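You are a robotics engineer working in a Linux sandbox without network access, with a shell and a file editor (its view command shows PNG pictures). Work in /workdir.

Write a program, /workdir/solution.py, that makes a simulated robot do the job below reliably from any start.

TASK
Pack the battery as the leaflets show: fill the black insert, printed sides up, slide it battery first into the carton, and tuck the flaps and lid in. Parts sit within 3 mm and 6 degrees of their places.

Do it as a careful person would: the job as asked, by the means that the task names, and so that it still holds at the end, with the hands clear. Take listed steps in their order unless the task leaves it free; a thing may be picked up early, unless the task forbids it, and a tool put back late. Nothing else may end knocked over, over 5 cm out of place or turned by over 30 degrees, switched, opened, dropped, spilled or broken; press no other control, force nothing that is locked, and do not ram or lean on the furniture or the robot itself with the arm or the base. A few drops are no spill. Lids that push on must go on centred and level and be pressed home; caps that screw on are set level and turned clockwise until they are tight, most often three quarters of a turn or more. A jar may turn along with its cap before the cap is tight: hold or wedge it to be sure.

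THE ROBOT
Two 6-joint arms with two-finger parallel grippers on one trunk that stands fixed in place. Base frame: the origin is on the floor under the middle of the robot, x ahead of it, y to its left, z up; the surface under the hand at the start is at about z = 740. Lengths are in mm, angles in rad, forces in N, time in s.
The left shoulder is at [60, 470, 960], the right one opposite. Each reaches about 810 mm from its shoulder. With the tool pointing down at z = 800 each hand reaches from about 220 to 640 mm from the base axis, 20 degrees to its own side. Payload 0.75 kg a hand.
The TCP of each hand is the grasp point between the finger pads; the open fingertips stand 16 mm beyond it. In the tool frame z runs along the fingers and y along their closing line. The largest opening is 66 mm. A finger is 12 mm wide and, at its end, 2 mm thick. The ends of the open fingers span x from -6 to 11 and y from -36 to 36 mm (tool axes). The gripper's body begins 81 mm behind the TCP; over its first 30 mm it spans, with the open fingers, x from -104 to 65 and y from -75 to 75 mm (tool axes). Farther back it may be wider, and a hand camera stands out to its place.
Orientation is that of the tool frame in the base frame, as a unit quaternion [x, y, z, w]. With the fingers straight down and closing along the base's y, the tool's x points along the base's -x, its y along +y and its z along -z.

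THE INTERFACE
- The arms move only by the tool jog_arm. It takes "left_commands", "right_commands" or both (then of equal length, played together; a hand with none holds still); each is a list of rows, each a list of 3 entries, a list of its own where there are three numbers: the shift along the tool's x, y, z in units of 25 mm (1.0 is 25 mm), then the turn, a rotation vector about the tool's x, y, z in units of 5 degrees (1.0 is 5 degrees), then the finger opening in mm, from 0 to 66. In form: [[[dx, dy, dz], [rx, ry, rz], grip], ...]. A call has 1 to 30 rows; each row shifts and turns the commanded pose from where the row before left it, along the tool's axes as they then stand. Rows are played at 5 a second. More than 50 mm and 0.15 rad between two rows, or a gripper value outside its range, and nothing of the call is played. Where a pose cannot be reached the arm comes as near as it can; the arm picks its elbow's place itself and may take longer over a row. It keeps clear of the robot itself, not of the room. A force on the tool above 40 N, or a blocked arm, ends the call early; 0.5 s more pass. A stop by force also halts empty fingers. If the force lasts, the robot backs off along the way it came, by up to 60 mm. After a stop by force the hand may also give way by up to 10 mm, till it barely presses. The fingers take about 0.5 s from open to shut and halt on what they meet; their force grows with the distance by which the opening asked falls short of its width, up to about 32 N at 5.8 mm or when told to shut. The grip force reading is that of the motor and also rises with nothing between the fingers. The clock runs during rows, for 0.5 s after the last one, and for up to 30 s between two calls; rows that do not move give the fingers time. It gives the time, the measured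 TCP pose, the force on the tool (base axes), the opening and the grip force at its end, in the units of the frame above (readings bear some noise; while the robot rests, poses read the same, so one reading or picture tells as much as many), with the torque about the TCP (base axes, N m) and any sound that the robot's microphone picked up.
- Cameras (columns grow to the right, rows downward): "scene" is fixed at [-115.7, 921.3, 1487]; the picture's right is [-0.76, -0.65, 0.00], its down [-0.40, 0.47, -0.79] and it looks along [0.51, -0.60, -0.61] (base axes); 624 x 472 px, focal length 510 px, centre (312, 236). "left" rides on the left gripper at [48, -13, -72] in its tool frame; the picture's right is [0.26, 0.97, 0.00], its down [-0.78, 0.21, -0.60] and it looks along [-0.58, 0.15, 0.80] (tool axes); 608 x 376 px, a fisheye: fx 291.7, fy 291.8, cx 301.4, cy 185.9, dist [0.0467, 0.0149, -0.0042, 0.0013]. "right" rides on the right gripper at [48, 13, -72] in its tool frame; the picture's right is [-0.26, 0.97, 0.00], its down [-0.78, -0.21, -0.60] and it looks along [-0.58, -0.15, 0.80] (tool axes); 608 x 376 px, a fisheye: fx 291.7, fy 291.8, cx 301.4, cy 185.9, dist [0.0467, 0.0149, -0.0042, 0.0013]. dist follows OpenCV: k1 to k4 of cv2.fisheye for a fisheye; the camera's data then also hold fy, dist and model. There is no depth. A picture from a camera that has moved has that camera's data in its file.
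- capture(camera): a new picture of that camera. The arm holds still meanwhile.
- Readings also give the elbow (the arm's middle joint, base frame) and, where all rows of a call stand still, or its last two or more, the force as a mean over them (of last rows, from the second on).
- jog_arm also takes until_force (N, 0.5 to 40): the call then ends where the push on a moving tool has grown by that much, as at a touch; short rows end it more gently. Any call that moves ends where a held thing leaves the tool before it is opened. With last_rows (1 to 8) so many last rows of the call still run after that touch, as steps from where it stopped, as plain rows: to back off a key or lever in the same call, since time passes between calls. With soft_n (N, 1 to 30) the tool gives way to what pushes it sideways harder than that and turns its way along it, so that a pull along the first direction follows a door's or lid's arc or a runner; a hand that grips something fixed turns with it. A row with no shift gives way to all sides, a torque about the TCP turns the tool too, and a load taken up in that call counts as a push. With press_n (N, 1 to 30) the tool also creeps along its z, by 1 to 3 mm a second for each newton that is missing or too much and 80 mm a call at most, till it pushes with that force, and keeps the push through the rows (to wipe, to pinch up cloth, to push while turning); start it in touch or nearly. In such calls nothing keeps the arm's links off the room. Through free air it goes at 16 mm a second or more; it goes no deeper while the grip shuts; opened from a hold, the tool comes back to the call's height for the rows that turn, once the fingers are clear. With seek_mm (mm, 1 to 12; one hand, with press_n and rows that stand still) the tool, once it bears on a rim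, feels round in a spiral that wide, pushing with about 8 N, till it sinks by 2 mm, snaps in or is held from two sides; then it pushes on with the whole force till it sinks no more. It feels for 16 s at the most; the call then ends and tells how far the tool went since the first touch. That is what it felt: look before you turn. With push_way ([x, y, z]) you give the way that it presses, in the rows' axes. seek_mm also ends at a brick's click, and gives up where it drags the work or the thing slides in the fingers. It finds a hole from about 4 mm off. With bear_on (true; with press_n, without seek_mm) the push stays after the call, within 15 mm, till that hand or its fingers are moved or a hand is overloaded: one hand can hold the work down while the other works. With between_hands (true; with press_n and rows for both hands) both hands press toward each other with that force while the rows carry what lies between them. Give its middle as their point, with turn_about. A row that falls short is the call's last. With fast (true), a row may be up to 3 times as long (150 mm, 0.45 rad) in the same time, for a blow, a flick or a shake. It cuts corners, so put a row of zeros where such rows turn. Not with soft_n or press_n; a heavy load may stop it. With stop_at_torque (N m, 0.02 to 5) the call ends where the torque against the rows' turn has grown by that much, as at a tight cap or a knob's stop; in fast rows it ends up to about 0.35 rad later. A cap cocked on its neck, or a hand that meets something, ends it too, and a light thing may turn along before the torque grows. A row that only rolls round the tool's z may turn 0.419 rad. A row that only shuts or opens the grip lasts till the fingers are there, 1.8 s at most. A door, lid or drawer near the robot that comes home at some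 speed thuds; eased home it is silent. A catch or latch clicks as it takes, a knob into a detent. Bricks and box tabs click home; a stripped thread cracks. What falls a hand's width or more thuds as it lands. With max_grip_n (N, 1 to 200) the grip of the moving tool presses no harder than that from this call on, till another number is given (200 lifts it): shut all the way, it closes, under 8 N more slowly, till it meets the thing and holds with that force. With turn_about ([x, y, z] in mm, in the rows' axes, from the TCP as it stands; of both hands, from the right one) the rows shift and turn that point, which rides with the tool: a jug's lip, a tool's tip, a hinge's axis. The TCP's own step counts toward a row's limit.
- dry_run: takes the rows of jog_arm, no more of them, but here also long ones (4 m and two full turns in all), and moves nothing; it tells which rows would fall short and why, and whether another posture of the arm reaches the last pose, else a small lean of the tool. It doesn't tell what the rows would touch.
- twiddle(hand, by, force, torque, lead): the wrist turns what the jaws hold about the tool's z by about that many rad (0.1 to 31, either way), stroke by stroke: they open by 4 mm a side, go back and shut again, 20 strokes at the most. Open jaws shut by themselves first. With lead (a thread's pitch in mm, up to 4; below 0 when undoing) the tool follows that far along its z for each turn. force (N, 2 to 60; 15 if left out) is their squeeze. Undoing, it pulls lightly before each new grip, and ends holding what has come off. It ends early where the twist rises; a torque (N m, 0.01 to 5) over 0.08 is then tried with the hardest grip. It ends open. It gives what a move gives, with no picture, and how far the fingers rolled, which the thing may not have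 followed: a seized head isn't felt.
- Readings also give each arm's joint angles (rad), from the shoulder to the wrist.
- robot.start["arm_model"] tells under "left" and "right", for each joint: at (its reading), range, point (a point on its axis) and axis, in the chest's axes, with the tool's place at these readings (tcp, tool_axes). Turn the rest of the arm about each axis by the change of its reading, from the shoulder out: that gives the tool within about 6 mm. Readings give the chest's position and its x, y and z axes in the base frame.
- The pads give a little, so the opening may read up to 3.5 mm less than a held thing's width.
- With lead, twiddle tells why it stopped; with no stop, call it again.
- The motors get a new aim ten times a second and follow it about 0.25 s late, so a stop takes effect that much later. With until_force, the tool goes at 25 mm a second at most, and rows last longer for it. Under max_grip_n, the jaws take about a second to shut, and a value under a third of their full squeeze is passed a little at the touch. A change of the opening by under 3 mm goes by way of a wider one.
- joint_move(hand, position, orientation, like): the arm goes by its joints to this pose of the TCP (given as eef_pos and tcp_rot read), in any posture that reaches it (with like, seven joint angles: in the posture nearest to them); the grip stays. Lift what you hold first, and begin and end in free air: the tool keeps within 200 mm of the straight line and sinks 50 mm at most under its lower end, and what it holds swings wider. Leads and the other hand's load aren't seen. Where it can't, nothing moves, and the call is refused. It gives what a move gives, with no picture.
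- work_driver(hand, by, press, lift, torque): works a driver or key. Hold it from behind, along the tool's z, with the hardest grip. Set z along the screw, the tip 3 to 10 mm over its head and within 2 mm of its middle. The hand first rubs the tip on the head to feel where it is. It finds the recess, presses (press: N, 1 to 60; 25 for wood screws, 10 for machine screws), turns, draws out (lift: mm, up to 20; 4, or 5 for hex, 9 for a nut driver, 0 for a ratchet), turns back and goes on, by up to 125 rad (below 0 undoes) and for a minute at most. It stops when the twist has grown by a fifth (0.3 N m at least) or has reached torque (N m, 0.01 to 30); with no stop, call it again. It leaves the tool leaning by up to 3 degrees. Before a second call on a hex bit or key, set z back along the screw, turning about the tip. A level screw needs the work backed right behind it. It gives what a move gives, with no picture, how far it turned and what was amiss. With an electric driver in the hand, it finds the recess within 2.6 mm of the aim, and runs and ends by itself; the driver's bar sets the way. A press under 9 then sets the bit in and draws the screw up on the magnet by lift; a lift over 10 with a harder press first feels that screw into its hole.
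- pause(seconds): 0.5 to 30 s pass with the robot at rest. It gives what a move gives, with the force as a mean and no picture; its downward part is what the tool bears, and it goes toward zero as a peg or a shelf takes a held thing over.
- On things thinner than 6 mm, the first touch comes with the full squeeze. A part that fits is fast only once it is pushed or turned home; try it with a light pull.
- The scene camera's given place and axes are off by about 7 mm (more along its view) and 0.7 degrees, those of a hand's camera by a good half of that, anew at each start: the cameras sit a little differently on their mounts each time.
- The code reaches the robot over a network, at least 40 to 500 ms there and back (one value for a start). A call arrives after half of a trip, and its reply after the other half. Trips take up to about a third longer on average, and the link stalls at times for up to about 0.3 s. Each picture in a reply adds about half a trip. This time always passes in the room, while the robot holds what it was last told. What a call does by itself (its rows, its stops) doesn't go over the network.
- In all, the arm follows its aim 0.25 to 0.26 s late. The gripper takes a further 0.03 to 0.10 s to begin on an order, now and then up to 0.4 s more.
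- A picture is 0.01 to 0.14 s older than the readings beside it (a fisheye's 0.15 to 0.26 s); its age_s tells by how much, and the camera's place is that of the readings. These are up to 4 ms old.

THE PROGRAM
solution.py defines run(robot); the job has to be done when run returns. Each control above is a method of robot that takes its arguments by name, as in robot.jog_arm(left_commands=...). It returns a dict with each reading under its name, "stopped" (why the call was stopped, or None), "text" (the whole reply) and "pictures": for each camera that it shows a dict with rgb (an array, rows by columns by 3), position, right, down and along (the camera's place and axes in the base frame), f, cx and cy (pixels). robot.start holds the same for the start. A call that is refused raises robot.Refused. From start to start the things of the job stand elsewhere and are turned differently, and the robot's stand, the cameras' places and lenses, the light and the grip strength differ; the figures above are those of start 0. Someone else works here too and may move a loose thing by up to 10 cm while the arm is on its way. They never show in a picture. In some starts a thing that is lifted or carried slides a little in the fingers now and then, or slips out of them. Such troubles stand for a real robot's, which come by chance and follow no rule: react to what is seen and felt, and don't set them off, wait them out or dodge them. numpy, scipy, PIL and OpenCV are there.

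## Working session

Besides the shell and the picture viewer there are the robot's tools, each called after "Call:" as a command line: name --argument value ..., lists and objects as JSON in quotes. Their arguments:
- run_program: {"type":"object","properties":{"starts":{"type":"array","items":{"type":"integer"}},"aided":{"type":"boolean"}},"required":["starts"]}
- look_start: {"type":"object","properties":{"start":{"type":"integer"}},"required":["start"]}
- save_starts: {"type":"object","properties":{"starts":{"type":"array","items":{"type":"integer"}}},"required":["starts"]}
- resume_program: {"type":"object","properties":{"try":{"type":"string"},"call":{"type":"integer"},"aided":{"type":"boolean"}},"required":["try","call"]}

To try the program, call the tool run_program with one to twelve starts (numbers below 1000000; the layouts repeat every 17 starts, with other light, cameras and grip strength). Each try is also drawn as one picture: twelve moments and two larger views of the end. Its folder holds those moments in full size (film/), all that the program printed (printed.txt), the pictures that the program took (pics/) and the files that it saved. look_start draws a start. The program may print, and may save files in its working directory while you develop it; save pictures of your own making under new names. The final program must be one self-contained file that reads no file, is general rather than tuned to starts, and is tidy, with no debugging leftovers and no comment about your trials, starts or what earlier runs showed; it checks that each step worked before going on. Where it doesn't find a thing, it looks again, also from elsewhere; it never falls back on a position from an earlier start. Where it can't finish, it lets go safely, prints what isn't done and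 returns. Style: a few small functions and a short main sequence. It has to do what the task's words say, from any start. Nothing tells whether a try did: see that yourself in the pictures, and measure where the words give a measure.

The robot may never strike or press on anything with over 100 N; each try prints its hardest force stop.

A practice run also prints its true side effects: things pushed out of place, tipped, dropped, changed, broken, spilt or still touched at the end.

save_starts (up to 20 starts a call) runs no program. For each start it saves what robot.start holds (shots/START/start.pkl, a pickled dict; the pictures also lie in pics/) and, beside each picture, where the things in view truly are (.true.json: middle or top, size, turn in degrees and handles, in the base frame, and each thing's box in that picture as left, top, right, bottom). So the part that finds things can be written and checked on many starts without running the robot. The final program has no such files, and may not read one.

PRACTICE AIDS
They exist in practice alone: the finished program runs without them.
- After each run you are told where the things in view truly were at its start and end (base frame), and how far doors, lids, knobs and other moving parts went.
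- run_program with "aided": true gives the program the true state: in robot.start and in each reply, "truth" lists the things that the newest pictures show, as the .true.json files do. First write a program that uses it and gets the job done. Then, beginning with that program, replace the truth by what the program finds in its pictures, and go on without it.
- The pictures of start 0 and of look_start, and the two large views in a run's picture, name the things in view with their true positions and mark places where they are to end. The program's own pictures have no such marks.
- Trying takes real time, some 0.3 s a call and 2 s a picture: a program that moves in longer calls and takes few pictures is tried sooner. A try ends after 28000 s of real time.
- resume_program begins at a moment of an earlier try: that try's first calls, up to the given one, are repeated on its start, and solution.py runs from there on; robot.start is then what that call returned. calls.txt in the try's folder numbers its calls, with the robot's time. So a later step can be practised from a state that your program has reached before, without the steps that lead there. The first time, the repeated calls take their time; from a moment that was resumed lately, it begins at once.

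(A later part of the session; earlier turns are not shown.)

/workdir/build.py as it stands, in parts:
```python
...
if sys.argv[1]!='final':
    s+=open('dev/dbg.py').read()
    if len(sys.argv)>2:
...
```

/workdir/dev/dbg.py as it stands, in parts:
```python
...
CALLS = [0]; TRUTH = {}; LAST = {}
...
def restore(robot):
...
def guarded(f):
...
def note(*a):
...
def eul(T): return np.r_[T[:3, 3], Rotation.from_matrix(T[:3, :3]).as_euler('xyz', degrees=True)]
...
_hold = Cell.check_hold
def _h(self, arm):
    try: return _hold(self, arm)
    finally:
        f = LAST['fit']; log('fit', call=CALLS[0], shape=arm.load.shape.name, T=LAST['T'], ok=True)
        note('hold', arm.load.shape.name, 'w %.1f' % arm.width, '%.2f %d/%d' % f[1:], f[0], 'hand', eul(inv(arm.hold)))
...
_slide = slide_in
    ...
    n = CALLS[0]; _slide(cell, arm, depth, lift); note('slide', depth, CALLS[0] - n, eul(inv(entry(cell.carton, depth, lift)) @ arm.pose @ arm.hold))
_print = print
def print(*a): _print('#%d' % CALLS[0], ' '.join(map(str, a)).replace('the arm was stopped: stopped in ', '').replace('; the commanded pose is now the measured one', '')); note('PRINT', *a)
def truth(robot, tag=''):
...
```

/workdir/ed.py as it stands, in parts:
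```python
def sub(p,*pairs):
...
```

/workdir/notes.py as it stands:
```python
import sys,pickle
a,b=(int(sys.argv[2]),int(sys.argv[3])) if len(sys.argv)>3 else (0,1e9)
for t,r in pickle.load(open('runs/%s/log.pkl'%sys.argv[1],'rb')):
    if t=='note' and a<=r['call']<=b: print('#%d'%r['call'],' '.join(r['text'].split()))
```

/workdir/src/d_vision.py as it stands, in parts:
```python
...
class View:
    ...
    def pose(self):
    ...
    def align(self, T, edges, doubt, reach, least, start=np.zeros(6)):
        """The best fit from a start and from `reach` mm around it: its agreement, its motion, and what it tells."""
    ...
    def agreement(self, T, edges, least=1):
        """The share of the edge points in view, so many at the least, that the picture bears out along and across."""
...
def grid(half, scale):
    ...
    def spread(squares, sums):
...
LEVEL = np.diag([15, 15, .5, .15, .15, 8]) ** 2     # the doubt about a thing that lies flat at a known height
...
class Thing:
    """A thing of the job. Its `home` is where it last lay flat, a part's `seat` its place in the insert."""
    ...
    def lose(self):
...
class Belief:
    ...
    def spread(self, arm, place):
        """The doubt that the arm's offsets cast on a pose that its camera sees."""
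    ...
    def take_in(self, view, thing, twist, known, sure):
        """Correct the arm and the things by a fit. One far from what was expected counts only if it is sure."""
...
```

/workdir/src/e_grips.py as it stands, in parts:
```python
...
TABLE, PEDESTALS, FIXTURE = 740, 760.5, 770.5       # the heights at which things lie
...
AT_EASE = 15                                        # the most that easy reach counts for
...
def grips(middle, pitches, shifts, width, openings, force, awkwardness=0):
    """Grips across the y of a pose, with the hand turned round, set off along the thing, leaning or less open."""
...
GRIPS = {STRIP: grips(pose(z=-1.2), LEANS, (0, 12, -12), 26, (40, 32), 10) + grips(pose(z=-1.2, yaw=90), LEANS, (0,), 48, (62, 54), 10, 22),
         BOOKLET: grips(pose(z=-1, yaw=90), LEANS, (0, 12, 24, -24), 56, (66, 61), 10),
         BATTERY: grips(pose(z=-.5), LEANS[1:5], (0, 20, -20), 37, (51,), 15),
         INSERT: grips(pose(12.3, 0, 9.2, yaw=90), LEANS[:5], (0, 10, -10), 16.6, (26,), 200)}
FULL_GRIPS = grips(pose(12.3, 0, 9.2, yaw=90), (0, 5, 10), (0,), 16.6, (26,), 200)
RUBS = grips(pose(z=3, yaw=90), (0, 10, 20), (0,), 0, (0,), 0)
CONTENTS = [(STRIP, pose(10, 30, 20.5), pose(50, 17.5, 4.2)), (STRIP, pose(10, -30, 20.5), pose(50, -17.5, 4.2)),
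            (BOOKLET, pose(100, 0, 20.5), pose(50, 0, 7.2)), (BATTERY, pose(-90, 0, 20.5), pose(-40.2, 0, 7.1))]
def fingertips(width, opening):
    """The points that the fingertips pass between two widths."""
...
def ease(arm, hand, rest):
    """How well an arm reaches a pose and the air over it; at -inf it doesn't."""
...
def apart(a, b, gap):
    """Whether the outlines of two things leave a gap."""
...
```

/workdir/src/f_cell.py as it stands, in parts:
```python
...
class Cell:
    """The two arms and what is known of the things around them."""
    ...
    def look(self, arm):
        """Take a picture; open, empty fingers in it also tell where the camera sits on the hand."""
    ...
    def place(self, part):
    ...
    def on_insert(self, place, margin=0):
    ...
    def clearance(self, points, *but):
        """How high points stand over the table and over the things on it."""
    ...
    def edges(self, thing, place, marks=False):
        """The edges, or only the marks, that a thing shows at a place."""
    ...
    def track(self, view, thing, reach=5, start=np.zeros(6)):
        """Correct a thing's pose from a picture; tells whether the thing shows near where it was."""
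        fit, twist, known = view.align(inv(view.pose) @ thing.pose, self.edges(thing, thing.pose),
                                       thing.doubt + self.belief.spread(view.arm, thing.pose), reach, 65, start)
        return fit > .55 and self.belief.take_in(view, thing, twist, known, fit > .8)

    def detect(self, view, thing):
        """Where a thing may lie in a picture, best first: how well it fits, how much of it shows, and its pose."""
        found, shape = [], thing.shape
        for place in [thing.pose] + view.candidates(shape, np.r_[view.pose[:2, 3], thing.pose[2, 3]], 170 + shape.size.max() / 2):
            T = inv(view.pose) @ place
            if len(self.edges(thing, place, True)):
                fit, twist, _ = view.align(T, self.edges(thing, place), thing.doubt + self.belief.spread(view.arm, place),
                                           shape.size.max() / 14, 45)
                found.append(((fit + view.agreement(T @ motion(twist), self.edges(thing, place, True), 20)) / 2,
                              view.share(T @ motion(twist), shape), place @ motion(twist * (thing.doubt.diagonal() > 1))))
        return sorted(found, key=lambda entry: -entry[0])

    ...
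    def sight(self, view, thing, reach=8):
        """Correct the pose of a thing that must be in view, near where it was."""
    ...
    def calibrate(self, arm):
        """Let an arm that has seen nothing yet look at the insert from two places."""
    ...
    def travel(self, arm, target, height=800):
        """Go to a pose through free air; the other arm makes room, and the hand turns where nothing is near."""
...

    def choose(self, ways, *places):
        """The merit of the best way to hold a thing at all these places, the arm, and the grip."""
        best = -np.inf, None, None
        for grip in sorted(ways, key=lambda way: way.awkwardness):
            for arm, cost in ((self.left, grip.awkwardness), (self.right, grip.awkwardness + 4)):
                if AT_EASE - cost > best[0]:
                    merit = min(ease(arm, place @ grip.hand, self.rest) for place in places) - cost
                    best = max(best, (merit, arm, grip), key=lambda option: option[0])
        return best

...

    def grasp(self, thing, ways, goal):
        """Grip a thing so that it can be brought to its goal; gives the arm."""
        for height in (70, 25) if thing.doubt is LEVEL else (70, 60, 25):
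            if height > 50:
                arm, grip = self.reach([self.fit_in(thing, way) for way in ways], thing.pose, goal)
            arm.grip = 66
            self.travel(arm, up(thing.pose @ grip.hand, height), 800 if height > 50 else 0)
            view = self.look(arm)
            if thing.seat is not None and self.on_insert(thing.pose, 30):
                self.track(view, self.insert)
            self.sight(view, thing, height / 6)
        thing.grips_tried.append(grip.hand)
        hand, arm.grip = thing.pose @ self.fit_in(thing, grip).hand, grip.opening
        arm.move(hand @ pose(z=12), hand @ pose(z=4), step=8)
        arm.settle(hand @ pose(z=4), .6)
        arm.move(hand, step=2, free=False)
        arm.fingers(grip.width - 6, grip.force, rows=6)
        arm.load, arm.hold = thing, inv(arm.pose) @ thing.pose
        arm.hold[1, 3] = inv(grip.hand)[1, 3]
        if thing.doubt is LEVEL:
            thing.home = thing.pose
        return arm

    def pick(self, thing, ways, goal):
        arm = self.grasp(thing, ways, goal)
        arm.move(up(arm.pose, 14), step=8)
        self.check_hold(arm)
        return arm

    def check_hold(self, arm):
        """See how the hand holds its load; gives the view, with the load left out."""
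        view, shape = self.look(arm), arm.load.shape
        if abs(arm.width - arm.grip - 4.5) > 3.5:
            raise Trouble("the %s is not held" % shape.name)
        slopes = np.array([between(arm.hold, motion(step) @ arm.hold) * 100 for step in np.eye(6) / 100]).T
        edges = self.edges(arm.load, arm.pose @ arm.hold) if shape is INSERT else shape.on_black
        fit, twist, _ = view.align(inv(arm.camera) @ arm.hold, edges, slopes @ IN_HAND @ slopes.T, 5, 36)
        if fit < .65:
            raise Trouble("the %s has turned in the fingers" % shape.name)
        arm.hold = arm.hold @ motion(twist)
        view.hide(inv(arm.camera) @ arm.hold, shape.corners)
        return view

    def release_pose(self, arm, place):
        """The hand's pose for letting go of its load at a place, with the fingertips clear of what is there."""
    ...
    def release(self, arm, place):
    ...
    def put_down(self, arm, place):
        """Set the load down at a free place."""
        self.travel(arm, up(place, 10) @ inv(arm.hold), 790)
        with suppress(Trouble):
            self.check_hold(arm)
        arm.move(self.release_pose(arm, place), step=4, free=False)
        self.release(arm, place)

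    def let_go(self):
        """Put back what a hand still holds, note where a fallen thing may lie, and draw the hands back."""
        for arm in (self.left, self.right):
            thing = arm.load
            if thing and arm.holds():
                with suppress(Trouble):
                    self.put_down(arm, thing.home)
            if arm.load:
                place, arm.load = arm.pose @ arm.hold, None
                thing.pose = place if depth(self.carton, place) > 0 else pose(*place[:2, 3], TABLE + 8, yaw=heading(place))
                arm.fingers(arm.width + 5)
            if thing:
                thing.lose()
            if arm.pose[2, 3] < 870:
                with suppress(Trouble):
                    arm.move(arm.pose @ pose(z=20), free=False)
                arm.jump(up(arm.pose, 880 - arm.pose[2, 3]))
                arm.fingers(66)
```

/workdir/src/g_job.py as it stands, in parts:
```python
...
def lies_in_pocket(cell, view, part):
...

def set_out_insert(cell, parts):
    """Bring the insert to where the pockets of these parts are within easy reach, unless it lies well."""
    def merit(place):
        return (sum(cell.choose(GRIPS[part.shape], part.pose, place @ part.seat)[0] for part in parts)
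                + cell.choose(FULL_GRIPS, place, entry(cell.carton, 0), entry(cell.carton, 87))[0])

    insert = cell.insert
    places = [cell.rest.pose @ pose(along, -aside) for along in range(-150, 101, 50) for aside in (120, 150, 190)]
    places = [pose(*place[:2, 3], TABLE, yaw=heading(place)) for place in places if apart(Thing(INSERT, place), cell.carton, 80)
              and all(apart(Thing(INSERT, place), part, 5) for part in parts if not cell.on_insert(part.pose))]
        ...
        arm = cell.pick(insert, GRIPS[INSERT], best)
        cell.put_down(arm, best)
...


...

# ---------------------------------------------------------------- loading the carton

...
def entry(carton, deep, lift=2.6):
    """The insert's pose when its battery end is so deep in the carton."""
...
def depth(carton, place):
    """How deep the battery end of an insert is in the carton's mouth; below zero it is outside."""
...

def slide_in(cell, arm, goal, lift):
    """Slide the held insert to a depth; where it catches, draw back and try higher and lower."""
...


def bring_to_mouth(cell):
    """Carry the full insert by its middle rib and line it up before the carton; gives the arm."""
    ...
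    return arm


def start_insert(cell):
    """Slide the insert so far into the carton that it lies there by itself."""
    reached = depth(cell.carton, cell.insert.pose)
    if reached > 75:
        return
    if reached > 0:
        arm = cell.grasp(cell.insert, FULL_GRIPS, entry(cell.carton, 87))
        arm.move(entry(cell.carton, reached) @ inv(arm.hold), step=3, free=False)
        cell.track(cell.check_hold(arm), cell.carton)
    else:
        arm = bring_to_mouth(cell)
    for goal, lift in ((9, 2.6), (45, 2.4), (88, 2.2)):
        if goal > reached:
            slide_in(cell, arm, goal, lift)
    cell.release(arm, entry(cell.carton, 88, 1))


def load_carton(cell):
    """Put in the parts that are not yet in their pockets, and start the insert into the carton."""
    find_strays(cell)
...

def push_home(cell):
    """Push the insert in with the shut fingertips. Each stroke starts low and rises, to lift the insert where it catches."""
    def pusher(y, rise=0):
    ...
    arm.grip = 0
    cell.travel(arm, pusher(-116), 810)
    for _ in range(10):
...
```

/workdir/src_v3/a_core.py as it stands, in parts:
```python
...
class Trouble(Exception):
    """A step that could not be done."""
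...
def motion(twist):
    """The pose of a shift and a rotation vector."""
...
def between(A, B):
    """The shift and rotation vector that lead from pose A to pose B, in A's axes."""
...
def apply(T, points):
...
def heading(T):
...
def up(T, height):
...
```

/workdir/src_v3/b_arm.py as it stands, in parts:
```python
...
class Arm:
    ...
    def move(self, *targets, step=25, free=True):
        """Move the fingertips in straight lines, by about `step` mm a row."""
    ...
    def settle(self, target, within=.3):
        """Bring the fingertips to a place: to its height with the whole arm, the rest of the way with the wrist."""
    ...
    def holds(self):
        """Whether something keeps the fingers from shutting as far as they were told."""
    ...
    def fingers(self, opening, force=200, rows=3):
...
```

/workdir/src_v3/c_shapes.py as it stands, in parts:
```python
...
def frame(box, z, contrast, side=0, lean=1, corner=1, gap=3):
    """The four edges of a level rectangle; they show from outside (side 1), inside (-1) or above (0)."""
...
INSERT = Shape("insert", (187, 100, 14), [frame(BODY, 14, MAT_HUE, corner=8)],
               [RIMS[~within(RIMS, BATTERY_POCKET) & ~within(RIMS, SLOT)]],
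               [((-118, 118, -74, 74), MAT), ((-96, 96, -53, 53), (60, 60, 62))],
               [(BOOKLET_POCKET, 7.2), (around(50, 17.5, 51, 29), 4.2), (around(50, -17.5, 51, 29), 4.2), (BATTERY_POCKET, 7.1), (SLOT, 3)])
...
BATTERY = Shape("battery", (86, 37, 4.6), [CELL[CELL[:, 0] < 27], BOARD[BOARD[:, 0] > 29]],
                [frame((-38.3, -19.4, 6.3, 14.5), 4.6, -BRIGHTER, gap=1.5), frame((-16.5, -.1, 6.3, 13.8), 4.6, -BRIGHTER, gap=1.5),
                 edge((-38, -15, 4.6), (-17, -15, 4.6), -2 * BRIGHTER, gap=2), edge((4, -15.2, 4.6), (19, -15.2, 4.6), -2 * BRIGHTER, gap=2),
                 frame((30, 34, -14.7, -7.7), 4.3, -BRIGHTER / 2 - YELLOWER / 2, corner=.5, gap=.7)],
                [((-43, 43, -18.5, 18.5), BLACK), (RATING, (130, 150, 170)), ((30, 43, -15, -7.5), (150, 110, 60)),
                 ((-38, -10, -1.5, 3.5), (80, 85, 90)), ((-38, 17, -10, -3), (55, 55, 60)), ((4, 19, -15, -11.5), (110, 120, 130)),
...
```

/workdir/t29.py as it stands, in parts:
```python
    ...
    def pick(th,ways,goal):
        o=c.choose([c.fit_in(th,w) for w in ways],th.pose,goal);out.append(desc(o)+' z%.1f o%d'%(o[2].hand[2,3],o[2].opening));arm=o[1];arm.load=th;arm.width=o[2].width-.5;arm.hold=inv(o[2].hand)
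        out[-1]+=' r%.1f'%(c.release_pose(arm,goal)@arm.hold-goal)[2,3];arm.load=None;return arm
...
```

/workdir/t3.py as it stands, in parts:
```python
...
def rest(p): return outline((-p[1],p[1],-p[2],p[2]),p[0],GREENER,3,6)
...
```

```bash
cd /workdir; python3 notes.py 036_start4 118 166 | cut -c1-170 | grep -v "settle\|fingers"; python3 notes.py 036_start13 36 49 | cut -c1-170 | grep -v "settle\|fingers"; python3 sf.py 036_4:127 036_4:128 036_13:44 036_3:194 1
```

```text
#120 GRASP left booklet level [454.81 8.75 760.18 0.01 0.02 -91.32] grip [ 0. 0. -0.17 0. 10. -90. ] got [ 0. -1.19 1.91]
#122 hold booklet w 55.3 0.93 120/128 [ 0.02 -1.37 1.06 0.43 0.42 0.11] hand [ -0.02 0.19 0.85 0.27 9.6 -90.12]
#124 hold booklet w 55.3 0.94 123/128 [-0.02 -0.01 0.03 0.04 0.09 -0.02] hand [ -0. 0.2 0.82 0.36 9.56 -90.08]
#124 track l insert False 0.51 33/33 [ 1.28 0.68 0.5 0.05 -0.02 -0.04]
#127 hold booklet w 55.3 0.94 122/129 [ 0. -0.04 -0.1 -0.04 0.1 0.01] hand [ -0.01 0.23 0.92 0.46 9.59 -90.08]
#134 PRINT Trying again: the insert is not where it was
#135 track l parts rest True 0.66 43/48 [ 0.07 1.59 1.79 0.14 0.05 -0.18]
#139 track l carton True 0.86 109/118 [-0.51 0.86 0.85 0.01 0.2 -0.68]
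#139 track l parts rest True 0.71 46/46 [-0.9 1.46 -0.29 -0.03 0.02 0.13]
#139 track l insert True 1.00 206/206 [-0.02 -0.02 -0.48 0.04 0.04 -0.02]
#139 track l insert True 1.00 206/206 [ 0.03 -0.01 -0.14 0.02 0.01 -0. ]
#139 ADOPT insert True [338.13 210.02 739.39 0.42 -0.01 -90.24] -> [338.06 209.9 739.82 0. 0. -90.25] level
#140 track l carton True 0.88 110/118 [-1.16 0.46 0.21 -0.03 0.06 -0.52]
#140 track l insert True 1.00 206/206 [-0.11 0.54 -0.26 0.01 0.02 0.06]
#140 track l parts rest True 0.71 46/46 [-0.13 0.18 -0.14 -0.03 -0. -0.03]
#142 track l insert True 1.00 158/158 [-0.69 -0.25 -0.82 0.11 0.07 -0.12]
#142 track l parts rest True 0.95 126/128 [-0.48 -0.88 -0.8 -0.02 0.09 0.04]
#142 track l booklet True 1.00 164/164 [-0.01 0.01 -0.59 -0.01 0.03 -0. ]
#142 track l booklet True 1.00 164/164 [ 0.01 -0.01 -0.39 -0. 0.02 -0. ]
#142 ADOPT booklet True [453.57 9.87 759.41 -0.38 -0.51 -91.21] -> [453.62 9.85 760.43 0. 0. -91.21] level
#143 track l insert True 1.00 158/158 [ 0.06 0.18 -0.17 0.09 0.05 -0.09]
#143 track l parts rest True 0.95 126/128 [-0.09 -0.23 -0.15 0.02 0.05 0.07]
#145 track l insert True 1.00 194/194 [ 0.42 0.69 1.05 0.11 -0.09 0.03]
#145 track l parts rest True 0.80 52/52 [-0.25 0.09 0.09 0.02 -0.01 -0.07]
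#145 track l strip pack True 1.00 146/146 [-0.07 -0.09 -0.13 -0. 0. -0.08]
#145 track l strip pack True 1.00 146/146 [ 0.01 0.01 -0.13 -0. 0. -0.01]
#145 ADOPT strip pack True [355.75 160.88 742.43 -0.99 0.89 -90.14] -> [355.66 160.95 743.85 -0. 0. -90.23] level
#145 track l insert True 1.00 194/194 [ 0.03 -0.03 0.17 0.02 -0.02 0. ]
#145 misfit strip pack True [-0.84 0.73 -0. -0.46 0.55 0.06] 1.00 146/146
#146 track l insert True 1.00 194/194 [-0. 0.1 0.04 0.02 0.01 -0.08]
#146 track l parts rest True 0.78 51/51 [-0.23 0.12 -0. -0. -0. -0.03]
#146 track l strip pack True 1.00 146/146 [-0.11 0.09 -0.17 0.01 0.01 -0.03]
#146 track l strip pack True 1.00 146/146 [ 0.01 -0.01 -0.16 0.01 0.01 0.01]
#146 ADOPT strip pack True [319.94 159.93 741.79 -0.49 0.26 -90.09] -> [320.03 160.03 743.85 0. 0. -90.11] level
#146 track l insert True 1.00 194/194 [ 0.01 -0.01 0.03 0.02 0.01 -0.07]
#146 misfit strip pack True [ 0.25 0.18 -0. 0.35 0.6 0.15] 1.00 146/146
#150 track l booklet True 0.99 163/164 [ 0.08 -0.51 -0.96 -0.01 0.07 -0.03]
#152 track l booklet True 0.99 149/151 [ 0.2 -0.43 -0.13 0.1 0.01 -0.04]
#155 GRASP left booklet level [453.28 9.94 760.43 0.01 -0. -91.22] grip [ 0. 0. -0.17 0. 10. -90. ] got [-0. -0.07 1.07]
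#157 hold booklet w 55.7 0.85 104/124 [ 0.3 0.17 1.97 2.04 0.17 -0.04] hand [ -0.3 -0.27 -0.89 0.18 8.02 -89.8 ]
#159 hold booklet w 55.7 0.94 119/124 [-0.29 0.01 -0.89 -1.61 -0.05 0.22] hand [ -0.01 -0.28 -0.01 0.13 9.63 -90.03]
#159 track l insert False 0.42 27/27 [ 0.16 0.03 0.54 0.06 -0.04 0.29]
#161 jog_arm stopped in row 14 (left hand): the held thing left the tool; the commanded []
#165 PRINT Trying again: the insert is not where it was
#166 track l parts rest True 0.91 63/68 [-0.43 0.55 1.33 0.12 -0.06 0.13]
#37 GRASP left insert level [232.96 87.84 740.03 -0.06 0.03 -74.17] grip [12.3 10. 10.84 0. 20. 90. ] got [12.31 9.06 9.98]
#39 hold insert w 16.1 0.43 67/101 [-0.03 0.19 0.08 0.05 -0.28 0.12] hand [12.31 9.06 9.98 0.01 20.02 89.97]
#42 hold insert w 16.8 0.46 40/103 [-1.6 1.18 -1.11 -3.77 4.12 -1.46] hand [12.31 9.06 9.98 0.01 20.02 89.97]
```

View /workdir/v/a.png

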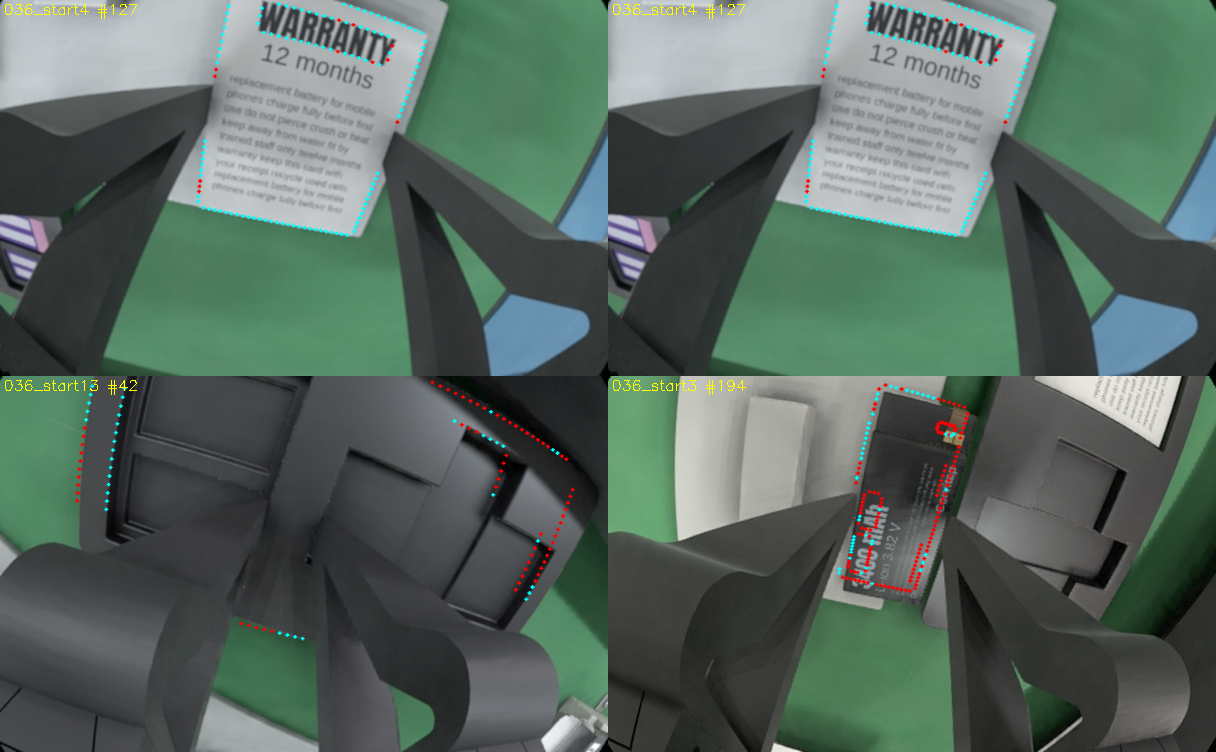

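```bash
cd /workdir; python3 sf.py 036_4:124 036_4:159 036_3:154 036_13:39 1; python3 notes.py 036_start3 153 157;  for r in runs/036_start*; do python3 notes.py ${r#runs/} | grep -A1 "hold booklet" | grep "track" | awk -v r=${r#runs/} '{printf "%s %s %s; ", r, $6,$7}'; done
```

```text
#154 hold booklet w 55.5 0.74 116/142 [ 0.09 -0. -0.01 -0.03 0.05 -0.1 ] hand [ 0.04 0.38 -2.27 -0.12 0.28 -89.84]
#154 track r insert True 0.97 117/119 [ 2.32 3.34 -0.96 -0.03 -0.28 -0.02]
#156 hold booklet w 55.5 0.78 113/142 [-0.01 0.06 0.15 0.16 0. 0.03] hand [ 0.05 0.32 -2.42 -0.12 0.12 -89.87]
#156 track r insert True 0.98 109/110 [ 0.11 0.68 0.55 -0.02 -0.08 0.19]
036_start11 1.00 97/97; 036_start11 1.00 75/75; 036_start13 1.00 100/100; 036_start13 1.00 88/88; 036_start14 1.00 66/68; 036_start14 0.75 49/49; 036_start3 0.97 117/119; 036_start3 0.98 109/110; 036_start4 0.51 33/33; 036_start4 0.42 27/27; 036_start4 1.00 85/85; 036_start4 0.99 107/110; 036_start8 1.00 114/114; 036_start8 1.00 124/124; 
```

View /workdir/v/a.png

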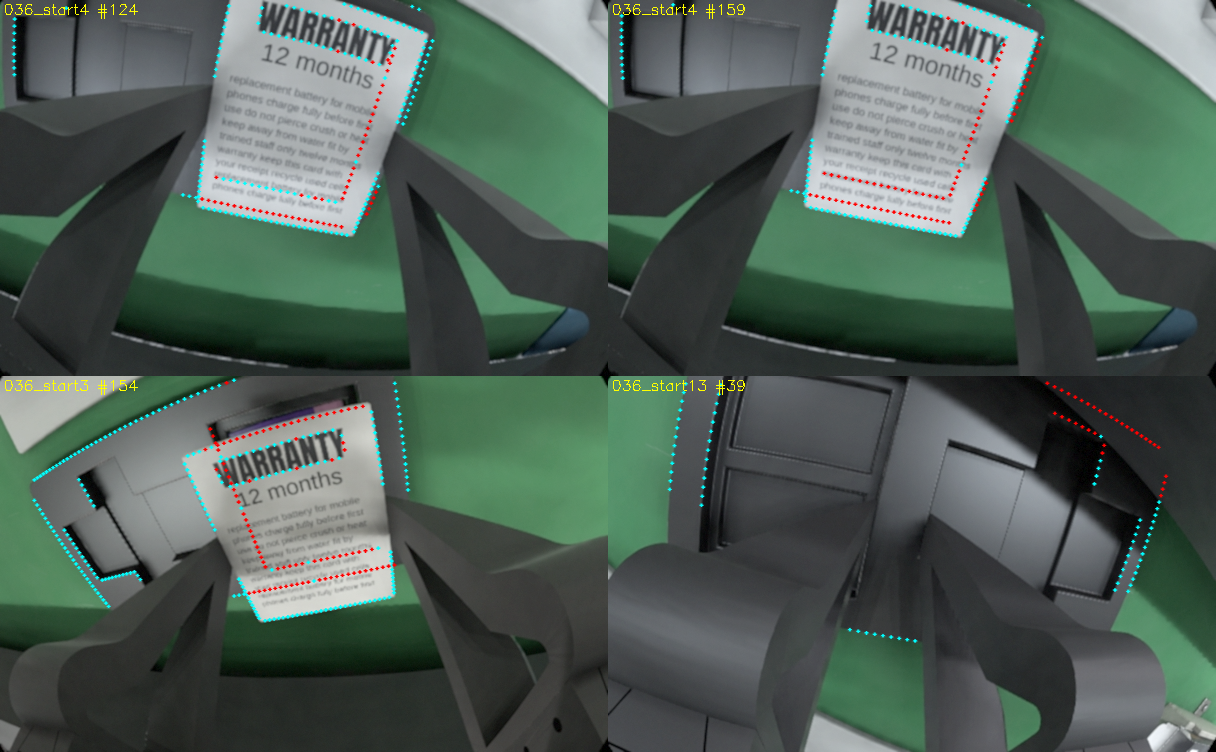

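```bash
cd /workdir; python3 - <<'E'
from ed import sub
sub('src/e_grips.py',
 '(0, 20, -20), 37, (51,), 15)','(0, 20, -20), 37, (51, 43), 15)',
 ('RUBS = ','CONTENTS = '),
'''TAIL_GRIPS = grips(pose(86.5, 0, 9.2, yaw=90), (0, 10, 20), (0,), 14.1, (24,), 200)
RUBS = grips(pose(yaw=90), (0, 10, 20), (0,), 0, (12,), 0) + grips(pose(), (0, 10, 20), (0,), 0, (12,), 0)
''')
sub('src/f_cell.py',
 ('        fit, twist, known = view.align(inv(view.pose) @ thing.pose','    def detect'),
'''        T, edges = inv(view.pose) @ thing.pose, self.edges(thing, thing.pose)
        fit, twist, known = view.align(T, edges, thing.doubt + self.belief.spread(view.arm, thing.pose), reach, 45, start)
        return fit > .55 and self.belief.take_in(view, thing, twist, known, view.agreement(T @ motion(twist), edges, 65) > .8)

''',
 ('    def choose(self','    def grasp'),
'''    def choose(self, thing, ways, *goals):
        """The merit of the best way to take a thing and hold it at its goals, the arm, and the grip."""
        best = -np.inf, None, None
        for way in sorted(ways, key=lambda way: way.awkwardness):
            if AT_EASE - way.awkwardness > best[0]:
                grip = self.fit_in(thing, way)
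                for arm, cost in ((self.left, grip.awkwardness), (self.right, grip.awkwardness + 4)):
                    merit = min(ease(arm, place @ grip.hand, self.rest) for place in (self.place(thing), *goals)) - cost
                    best = max(best, (merit, arm, grip), key=lambda option: option[0])
        return best

    def reach(self, thing, ways, *goals):
        """The best arm, ready for work, and its grip."""
        merit, arm, grip = self.choose(thing, ways, *goals)
        if merit == -np.inf:
            raise Trouble("the %s is out of reach" % thing.shape.name)
        if not arm.calibrated:
            self.calibrate(arm)
        return arm, grip

    def fit_in(self, thing, grip):
        """A grip raised till the fingertips just bear on what is there; that and earlier tries count against it."""
        tips = apply(grip.hand, fingertips(grip.width + 3, grip.opening))
        raised = max(0, -1.2 - self.clearance(apply(self.place(thing), tips)).min())
        misses = grip.force > 0 and tips[:, 2].min() + raised > thing.shape.size[2] - 2.2
        tries = sum(norm(between(grip.hand, hand)) < 14 for hand in thing.grips_tried)
        return grip._replace(hand=up(grip.hand, raised), awkwardness=np.inf if misses else grip.awkwardness + 6 * raised + 4 * tries)

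''',
 'self.reach([self.fit_in(thing, way) for way in ways], thing.pose, goal)','self.reach(thing, ways, goal)',
 '''        self.check_hold(arm)
        return arm

    def check_hold(self, arm):
        """See how the hand holds its load; gives the view, with the load left out."""''',
'''        self.check_hold(arm, False)
        return arm

    def check_hold(self, arm, strict=True):
        """See how the hand holds its load; gives the view, with the load left out."""''',
'''        if fit < .65:
            raise Trouble("the %s has turned in the fingers" % shape.name)
        arm.hold = arm.hold @ motion(twist)
''','''        if fit > .65:
            arm.hold = arm.hold @ motion(twist)
        elif strict:
            raise Trouble("the %s has turned in the fingers" % shape.name)
''',
'''        with suppress(Trouble):
            self.check_hold(arm)
''','''        self.check_hold(arm, False)
''',
'''    def let_go(self):''','''    def rub(self, part, shifts, press):
        """Bear on a part with both fingertips, `press` mm too low, and take it through shifts of the base frame."""
        arm, grip = self.reach(part, RUBS)
        arm.grip = 66
        self.travel(arm, up(self.place(part) @ grip.hand, 35))
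        self.sight(self.look(arm), self.insert if part.seated else part)
        hand, arm.grip = self.place(part) @ grip.hand, grip.opening
        arm.move(up(hand, 5), step=8)
        arm.move(up(hand, -press), *[up(shift @ hand, -press) for shift in shifts], step=4, free=False)
        arm.move(up(arm.pose, 35), step=8)
        arm.fingers(66)

    def let_go(self):''',
'''            thing = arm.load
            if thing and arm.holds():
''','''            thing = arm.load
            inside = thing and depth(self.carton, arm.pose @ arm.hold) > 0
            if thing and not inside and arm.holds():
''',
'place if depth(self.carton, place) > 0 else','place if inside else')
sub('src/g_job.py',
 ('def set_out_insert','# ---------------------------------------------------------------- loading'),
'''def merit(cell, parts, thing, place):
    """How well parts could be put into their pockets, and the insert into the carton, if a thing lay at a place."""
    was, thing.pose = thing.pose, place
    merits = [cell.choose(part, GRIPS[part.shape], cell.insert.pose @ part.seat)[0] for part in parts]
    merits.append(cell.choose(cell.insert, FULL_GRIPS, entry(cell.carton, 0), entry(cell.carton, 90))[0])
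    thing.pose = was
    return np.maximum(merits, -60).sum()


def set_out_insert(cell, parts):
    """Bring the insert to where it is out of the way of these parts and their pockets are within easy reach, unless it lies well."""
    insert, parts = cell.insert, [part for part in parts if not cell.on_insert(part.pose)]
    places = [cell.rest.pose @ pose(along, -aside) for aside in (190, 150, 120) for along in range(-150, 101, 50)]
    places = [pose(*place[:2, 3], TABLE, yaw=heading(place)) for place in places if apart(Thing(INSERT, place), cell.carton, 80)
              and all(apart(Thing(INSERT, place), part, 5) for part in parts)]
    best = max(places, default=insert.home,
               key=lambda place: merit(cell, parts, insert, place) + cell.choose(insert, GRIPS[INSERT], place)[0])
    if (merit(cell, parts, insert, insert.pose) < merit(cell, parts, insert, best) - 8
            or abs(heading(insert.pose) + 90) > 30 or insert.doubt is not LEVEL):
        arm = cell.pick(insert, GRIPS[INSERT], best)
        cell.put_down(arm, best)
        cell.sight(cell.look(arm), insert)


def drag_out(cell, part):
    """Drag a part that the fingers can't get round into its pocket, if that is near, or else to where they can."""
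    def level(shift):
        return cell.clearance(apply(shift @ part.pose, grid(3, 1 / 6).reshape(-1, 3) * part.shape.size), part).min()

    seat = cell.insert.pose @ part.seat
    if norm((seat - part.pose)[:2, 3]) < 14 and norm(between(seat, part.pose)[3:]) < 30:
        shift = seat @ inv(pose(*part.pose[:3, 3], yaw=heading(part.pose)))
    else:
        shifts = [pose(far * np.cos(turn), far * np.sin(turn)) for far in (8, 16, 28) for turn in np.arange(8) * np.pi / 4]
        shift = max(shifts, key=lambda shift: merit(cell, [part], part, shift @ part.pose) + 20 * min(level(shift), 0))
    cell.rub(part, [shift], 4)
    part.pose = shift @ part.pose
    part.lose()
    raise Trouble("the %s was hemmed in" % part.shape.name)


def fill(cell, part):
    """Put a part into its pocket."""
    def over_pocket(height=0):
        return up(cell.release_pose(arm, insert.pose @ part.seat), height)

    insert = cell.insert
    if cell.choose(part, GRIPS[part.shape], insert.pose @ part.seat)[0] == -np.inf:
        drag_out(cell, part)
    arm = cell.pick(part, GRIPS[part.shape], insert.pose @ part.seat)
    cell.travel(arm, over_pocket(25) @ pose(-18), 780)
    cell.sight(cell.check_hold(arm), insert)
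    arm.move(over_pocket(8))
    cell.track(cell.check_hold(arm), insert)
    if part.shape is BATTERY:
        arm.settle(over_pocket(8))
    arm.move(over_pocket(), step=5)
    arm.settle(over_pocket())
    cell.release(arm, insert.pose @ part.seat)
    part.seated = lies_in_pocket(cell, cell.look(arm), part)
    if not part.seated:
        part.lose()
        raise Trouble("the %s does not lie in its pocket" % part.shape.name)


def rub_in(cell, strips, booklet):
    """Rub the booklet round, so that strip packs that have jumped under it slip back into their pockets."""
    for _ in range(3):
        cell.rub(booklet, [pose(7 * np.cos(turn), 7 * np.sin(turn)) for turn in np.arange(19) * np.pi / 3], 5)
    for strip in strips:
        strip.lost, strip.seated = False, True


''',
 ('def slide_in','def bring_to_mouth'),
'''def slide_in(cell, arm, goal):
    """Slide the held insert to a depth; where it catches, draw back and try higher and lower."""
    for higher in (0, 1.5, -1.3, 2.7):
        if higher:
            arm.move(entry(cell.carton, reached - 6, 2.4 + higher) @ inv(arm.hold), step=4, free=False)
        arm.move(entry(cell.carton, goal, 2.4 + higher) @ inv(arm.hold), step=4, free=False)
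        reached = depth(cell.carton, arm.pose @ arm.hold)
        if reached > goal - 7:
            return reached
    if reached < 15:
        arm.move(entry(cell.carton, -25) @ inv(arm.hold), step=4, free=False)
    raise Trouble("the insert catches in the carton's mouth")


''','entry(cell.carton, 87))\n    cell.travel','entry(cell.carton, 90))\n    cell.travel',
 ('def start_insert','def load_carton'),
'''def start_insert(cell):
    """Slide the insert so far in that it doesn't tip the carton; one that is partly in already is taken by its tail."""
    reached = depth(cell.carton, cell.insert.pose)
    if reached > 0:
        arm, goals = cell.grasp(cell.insert, TAIL_GRIPS, entry(cell.carton, 145)), [145]
        arm.move(entry(cell.carton, reached) @ inv(arm.hold), step=3, free=False)
        cell.track(cell.check_hold(arm, False), cell.carton)
    else:
        arm, goals = bring_to_mouth(cell), [11, 45, 97]
    for goal in goals:
        reached = slide_in(cell, arm, goal)
    arm.move(arm.pose, free=False)
    cell.release(arm, entry(cell.carton, reached, 1))
    view = cell.look(arm)
    cell.track(view, cell.carton)
    cell.sight(view, cell.insert)


''',
'cell.travel(arm, pusher(-116), 810)','cell.travel(arm, pusher(depth(cell.carton, cell.insert.pose) - 202), 810)')
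sub('dev/dbg.py',
 'def _h(self, arm):\n    try: return _hold(self, arm)','def _h(self, arm, *a):\n    try: return _hold(self, arm, *a)',
 ('def slide_in(cell','_print = print'),
'''def slide_in(cell, arm, depth):
    n = CALLS[0]; r = _slide(cell, arm, depth); note('slide', depth, CALLS[0] - n, eul(inv(entry(cell.carton, depth, 2.4)) @ arm.pose @ arm.hold)); return r
''')
sub('t29.py','o=c.choose([c.fit_in(th,w) for w in ways],th.pose,goal)','o=c.choose(th,ways,goal)')
E
python3 t29.py | cut -c1-250
cat > dev/p2.py <<'E'
def run(robot):
    cell, = restore(robot)
    _rel = Cell.release
    def rel(self, arm, place):
        truth(robot, 'before release %s' % eul(inv(entry(cell.carton, 0, 0)) @ arm.pose @ arm.hold)); _rel(self, arm, place); truth(robot, 'released')
    Cell.release = rel
    start_insert(cell)
    push_home(cell)
    truth(robot, 'pushed')
run = guarded(run)
E
python3 build.py p2.py 036_start4 start_insert
```

```text
0 1s l y90 p0 s12 m14 z9.2 o26 r0.3 | l y0 p10 s0 m12 z-0.4 o40 r4.9 | l y0 p10 s0 m14 z-0.4 o40 r4.9 | l y-90 p10 s0 m14 z-0.2 o66 r8.5 | l y0 p10 s0 m14 z0.3 o51 r0.3 | l y90 p5 s12 m15 z9.6 o26 r0.3 0.68
1 2s - | r y0 p20 s0 m4 z0.4 o40 r4.9 | r y0 p10 s0 m10 z-0.4 o40 r4.9 | r y-90 p0 s0 m10 z-1.0 o66 r9.5 | l y180 p10 s0 m14 z0.3 o51 r0.3 | l y90 p5 s12 m15 z9.6 o26 r0.3 0.38
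2 3s l y90 p10 s12 m14 z10.0 o26 r0.3 | r y0 p20 s12 m2 z0.4 o40 r4.9 | r y0 p10 s0 m10 z-0.4 o40 r4.9 | r y-90 p10 s0 m10 z-0.2 o66 r8.5 | l y180 p10 s0 m14 z0.3 o51 r0.3 | l y90 p5 s12 m15 z9.6 o26 r0.3 0.60
3 3s l y90 p10 s12 m14 z10.0 o26 r0.3 | r y0 p10 s0 m8 z-0.4 o40 r4.9 | r y0 p10 s0 m10 z-0.4 o40 r4.9 | r y-90 p0 s0 m10 z-1.0 o66 r9.5 | l y0 p10 s0 m14 z0.3 o51 r0.3 | l y90 p5 s12 m15 z9.6 o26 r0.3 0.47
4 2s l y90 p20 s12 m12 z10.8 o26 r0.3 | l y180 p10 s0 m12 z-0.4 o40 r4.9 | l y0 p10 s0 m14 z-0.4 o40 r4.9 | l y-90 p10 s0 m13 z-0.2 o66 r8.5 | l y0 p10 s0 m14 z0.3 o51 r0.3 | l y90 p5 s12 m15 z9.6 o26 r0.3 0.76
5 0s - | l y180 p10 s0 m12 z-0.4 o40 r4.9 | l y0 p10 s0 m14 z-0.4 o40 r4.9 | l y-90 p0 s24 m9 z-1.0 o66 r9.5 | l y0 p10 s0 m14 z0.3 o51 r0.3 | l y90 p5 s12 m15 z9.6 o26 r0.3 0.50
6 3s l y90 p10 s12 m14 z10.0 o26 r0.3 | l y180 p10 s12 m10 z-0.4 o40 r4.9 | l y180 p10 s0 m14 z-0.4 o40 r4.9 | r y-90 p0 s0 m10 z-1.0 o66 r9.5 | l y0 p10 s0 m14 z0.3 o51 r0.3 | l y90 p5 s12 m15 z9.6 o26 r0.3 0.58
7 3s l y90 p20 s16 m10 z10.8 o26 r0.3 | l y180 p10 s0 m12 z-0.4 o40 r4.9 | l y180 p10 s0 m14 z-0.4 o40 r4.9 | r y-90 p10 s0 m10 z-0.2 o66 r8.5 | l y0 p10 s0 m14 z0.3 o51 r0.3 | l y90 p5 s12 m15 z9.6 o26 r0.3 0.76
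8 2s l y90 p10 s12 m14 z10.0 o26 r0.3 | l y180 p10 s0 m12 z-0.4 o40 r4.9 | l y180 p10 s0 m14 z-0.4 o40 r4.9 | r y-90 p10 s0 m10 z-0.2 o66 r8.5 | l y0 p10 s0 m14 z0.3 o51 r0.3 | l y90 p5 s12 m15 z9.6 o26 r0.3 0.68
9 2s l y-90 p0 s12 m9 z9.2 o26 r0.3 | r y0 p10 s0 m8 z-0.4 o40 r4.9 | l y180 p10 s0 m14 z-0.4 o40 r4.9 | r y-90 p0 s0 m10 z-1.0 o66 r9.5 | l y0 p10 s0 m14 z0.3 o51 r0.3 | l y90 p5 s12 m15 z9.6 o26 r0.3 0.47
10 0s - | l y180 p10 s0 m12 z-0.4 o40 r4.9 | l y0 p10 s0 m14 z-0.4 o40 r4.9 | l y-90 p10 s0 m14 z-0.2 o66 r8.5 | l y0 p10 s0 m14 z0.3 o51 r0.3 | l y90 p5 s12 m15 z9.6 o26 r0.3 0.58
11 3s r y-90 p10 s12 m10 z10.0 o26 r0.3 | l y-90 p27 s0 m-14 z1.0 o62 r11.7 | l y180 p20 s0 m12 z0.4 o40 r4.9 | l y-90 p33 s24 m-3 z1.6 o66 r8.5 | l y180 p10 s0 m14 z0.3 o51 r0.3 | l y-90 p5 s12 m15 z9.6 o26 r0.3 0.27
12 0s l y90 p10 s12 m14 z10.0 o26 r0.3 | l y180 p10 s0 m12 z-0.4 o40 r4.9 | l y0 p10 s0 m14 z-0.4 o40 r4.9 | l y-90 p20 s0 m12 z0.6 o66 r8.5 | l y0 p10 s0 m14 z0.3 o51 r0.3 | l y90 p5 s12 m15 z9.6 o26 r0.3 0.60
13 3s l y90 p20 s16 m10 z10.8 o26 r0.3 | l y180 p10 s0 m12 z-0.4 o40 r4.9 | l y180 p10 s0 m7 z-0.4 o40 r4.9 | r y-90 p0 s0 m9 z-1.0 o66 r9.5 | l y0 p10 s0 m14 z0.3 o51 r0.3 | l y90 p5 s12 m15 z9.6 o26 r0.3 0.68
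14 1s l y90 p10 s12 m14 z10.0 o26 r0.3 | l y180 p10 s0 m12 z-0.4 o40 r4.9 | l y0 p10 s0 m14 z-0.4 o40 r4.9 | l y-90 p20 s0 m12 z0.6 o66 r8.5 | l y0 p10 s0 m14 z0.3 o51 r0.3 | l y90 p5 s12 m15 z9.6 o26 r0.3 0.68
15 3s l y90 p10 s12 m14 z10.0 o26 r0.3 | l y180 p27 s0 m4 z1.0 o40 r4.9 | l y180 p10 s0 m14 z-0.4 o40 r4.9 | r y-90 p33 s24 m-1 z1.6 o66 r8.5 | l y180 p10 s0 m14 z0.3 o51 r0.3 | l y90 p5 s12 m15 z9.6 o26 r0.3 0.58
16 0s - | l y0 p10 s0 m12 z-0.4 o40 r4.9 | l y0 p10 s0 m14 z-0.4 o40 r4.9 | l y-90 p0 s12 m11 z-1.0 o66 r9.5 | l y0 p10 s0 m14 z0.3 o51 r0.3 | l y90 p5 s12 m15 z9.6 o26 r0.3 0.75
resume at call 240
```

```bash
cd /workdir; ls; wc -l src/*.py; cat dev/p2.py; cat build.py
```

```text
bench.py
build.py
dev
ed.py
fake.py
fit_fing.py
fit_fing2.py
fit_ins.py
fit_ins0.py
fit_sag.py
fl.py
hp.py
kinerr.py
mf.py
mont.py
noise.py
notes.py
off.py
pics
rect0.py
runs
sf.py
shots
show.py
showfit.py
solution.py
src
src_v1
src_v2
src_v3
st.py
start0
summ.py
t1.py
t10.py
t11.py
t12.py
t13.py
t14.py
t15.py
t16.py
t17.py
t18.py
t19.py
t2.py
t20.py
t21.py
t22.py
t23.py
t24.py
t25.py
t26.py
t27.py
t28.py
t29.py
t3.py
t30.py
t4.py
t5.py
t6.py
t7.py
t8.py
t9.py
tools.py
tr.py
trh.py
v
  110 src/a_core.py
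  115 src/b_arm.py
  109 src/c_shapes.py
  215 src/d_vision.py
   54 src/e_grips.py
  272 src/f_cell.py
  282 src/g_job.py
   25 src/h_main.py
 1182 total
def run(robot):
    cell, = restore(robot)
    _rel = Cell.release
    def rel(self, arm, place):
        truth(robot, 'before release %s' % eul(inv(entry(cell.carton, 0, 0)) @ arm.pose @ arm.hold)); _rel(self, arm, place); truth(robot, 'released')
    Cell.release = rel
    start_insert(cell)
    push_home(cell)
    truth(robot, 'pushed')
run = guarded(run)
# build.py main.py [run checkpoint]  -> solution.py with hooks;  build.py final -> clean program
import sys,glob,pickle
s=''.join(open(f).read() for f in sorted(glob.glob('src/*.py')))
if sys.argv[1]!='final':
    s+=open('dev/dbg.py').read()
    if len(sys.argv)>2:
        c=[r for t,r in pickle.load(open('runs/%s/log.pkl'%sys.argv[2],'rb')) if t=='check' and r['name']==sys.argv[3]][-1]
        s+='RESUME = (%d, "%s")\n'%(c['call'],c['blob']);print('resume at call',c['call'])
    s+=open('dev/'+sys.argv[1]).read()
open('solution.py','w').write(s.rstrip()+'\n');compile(s,'solution.py','exec')
```

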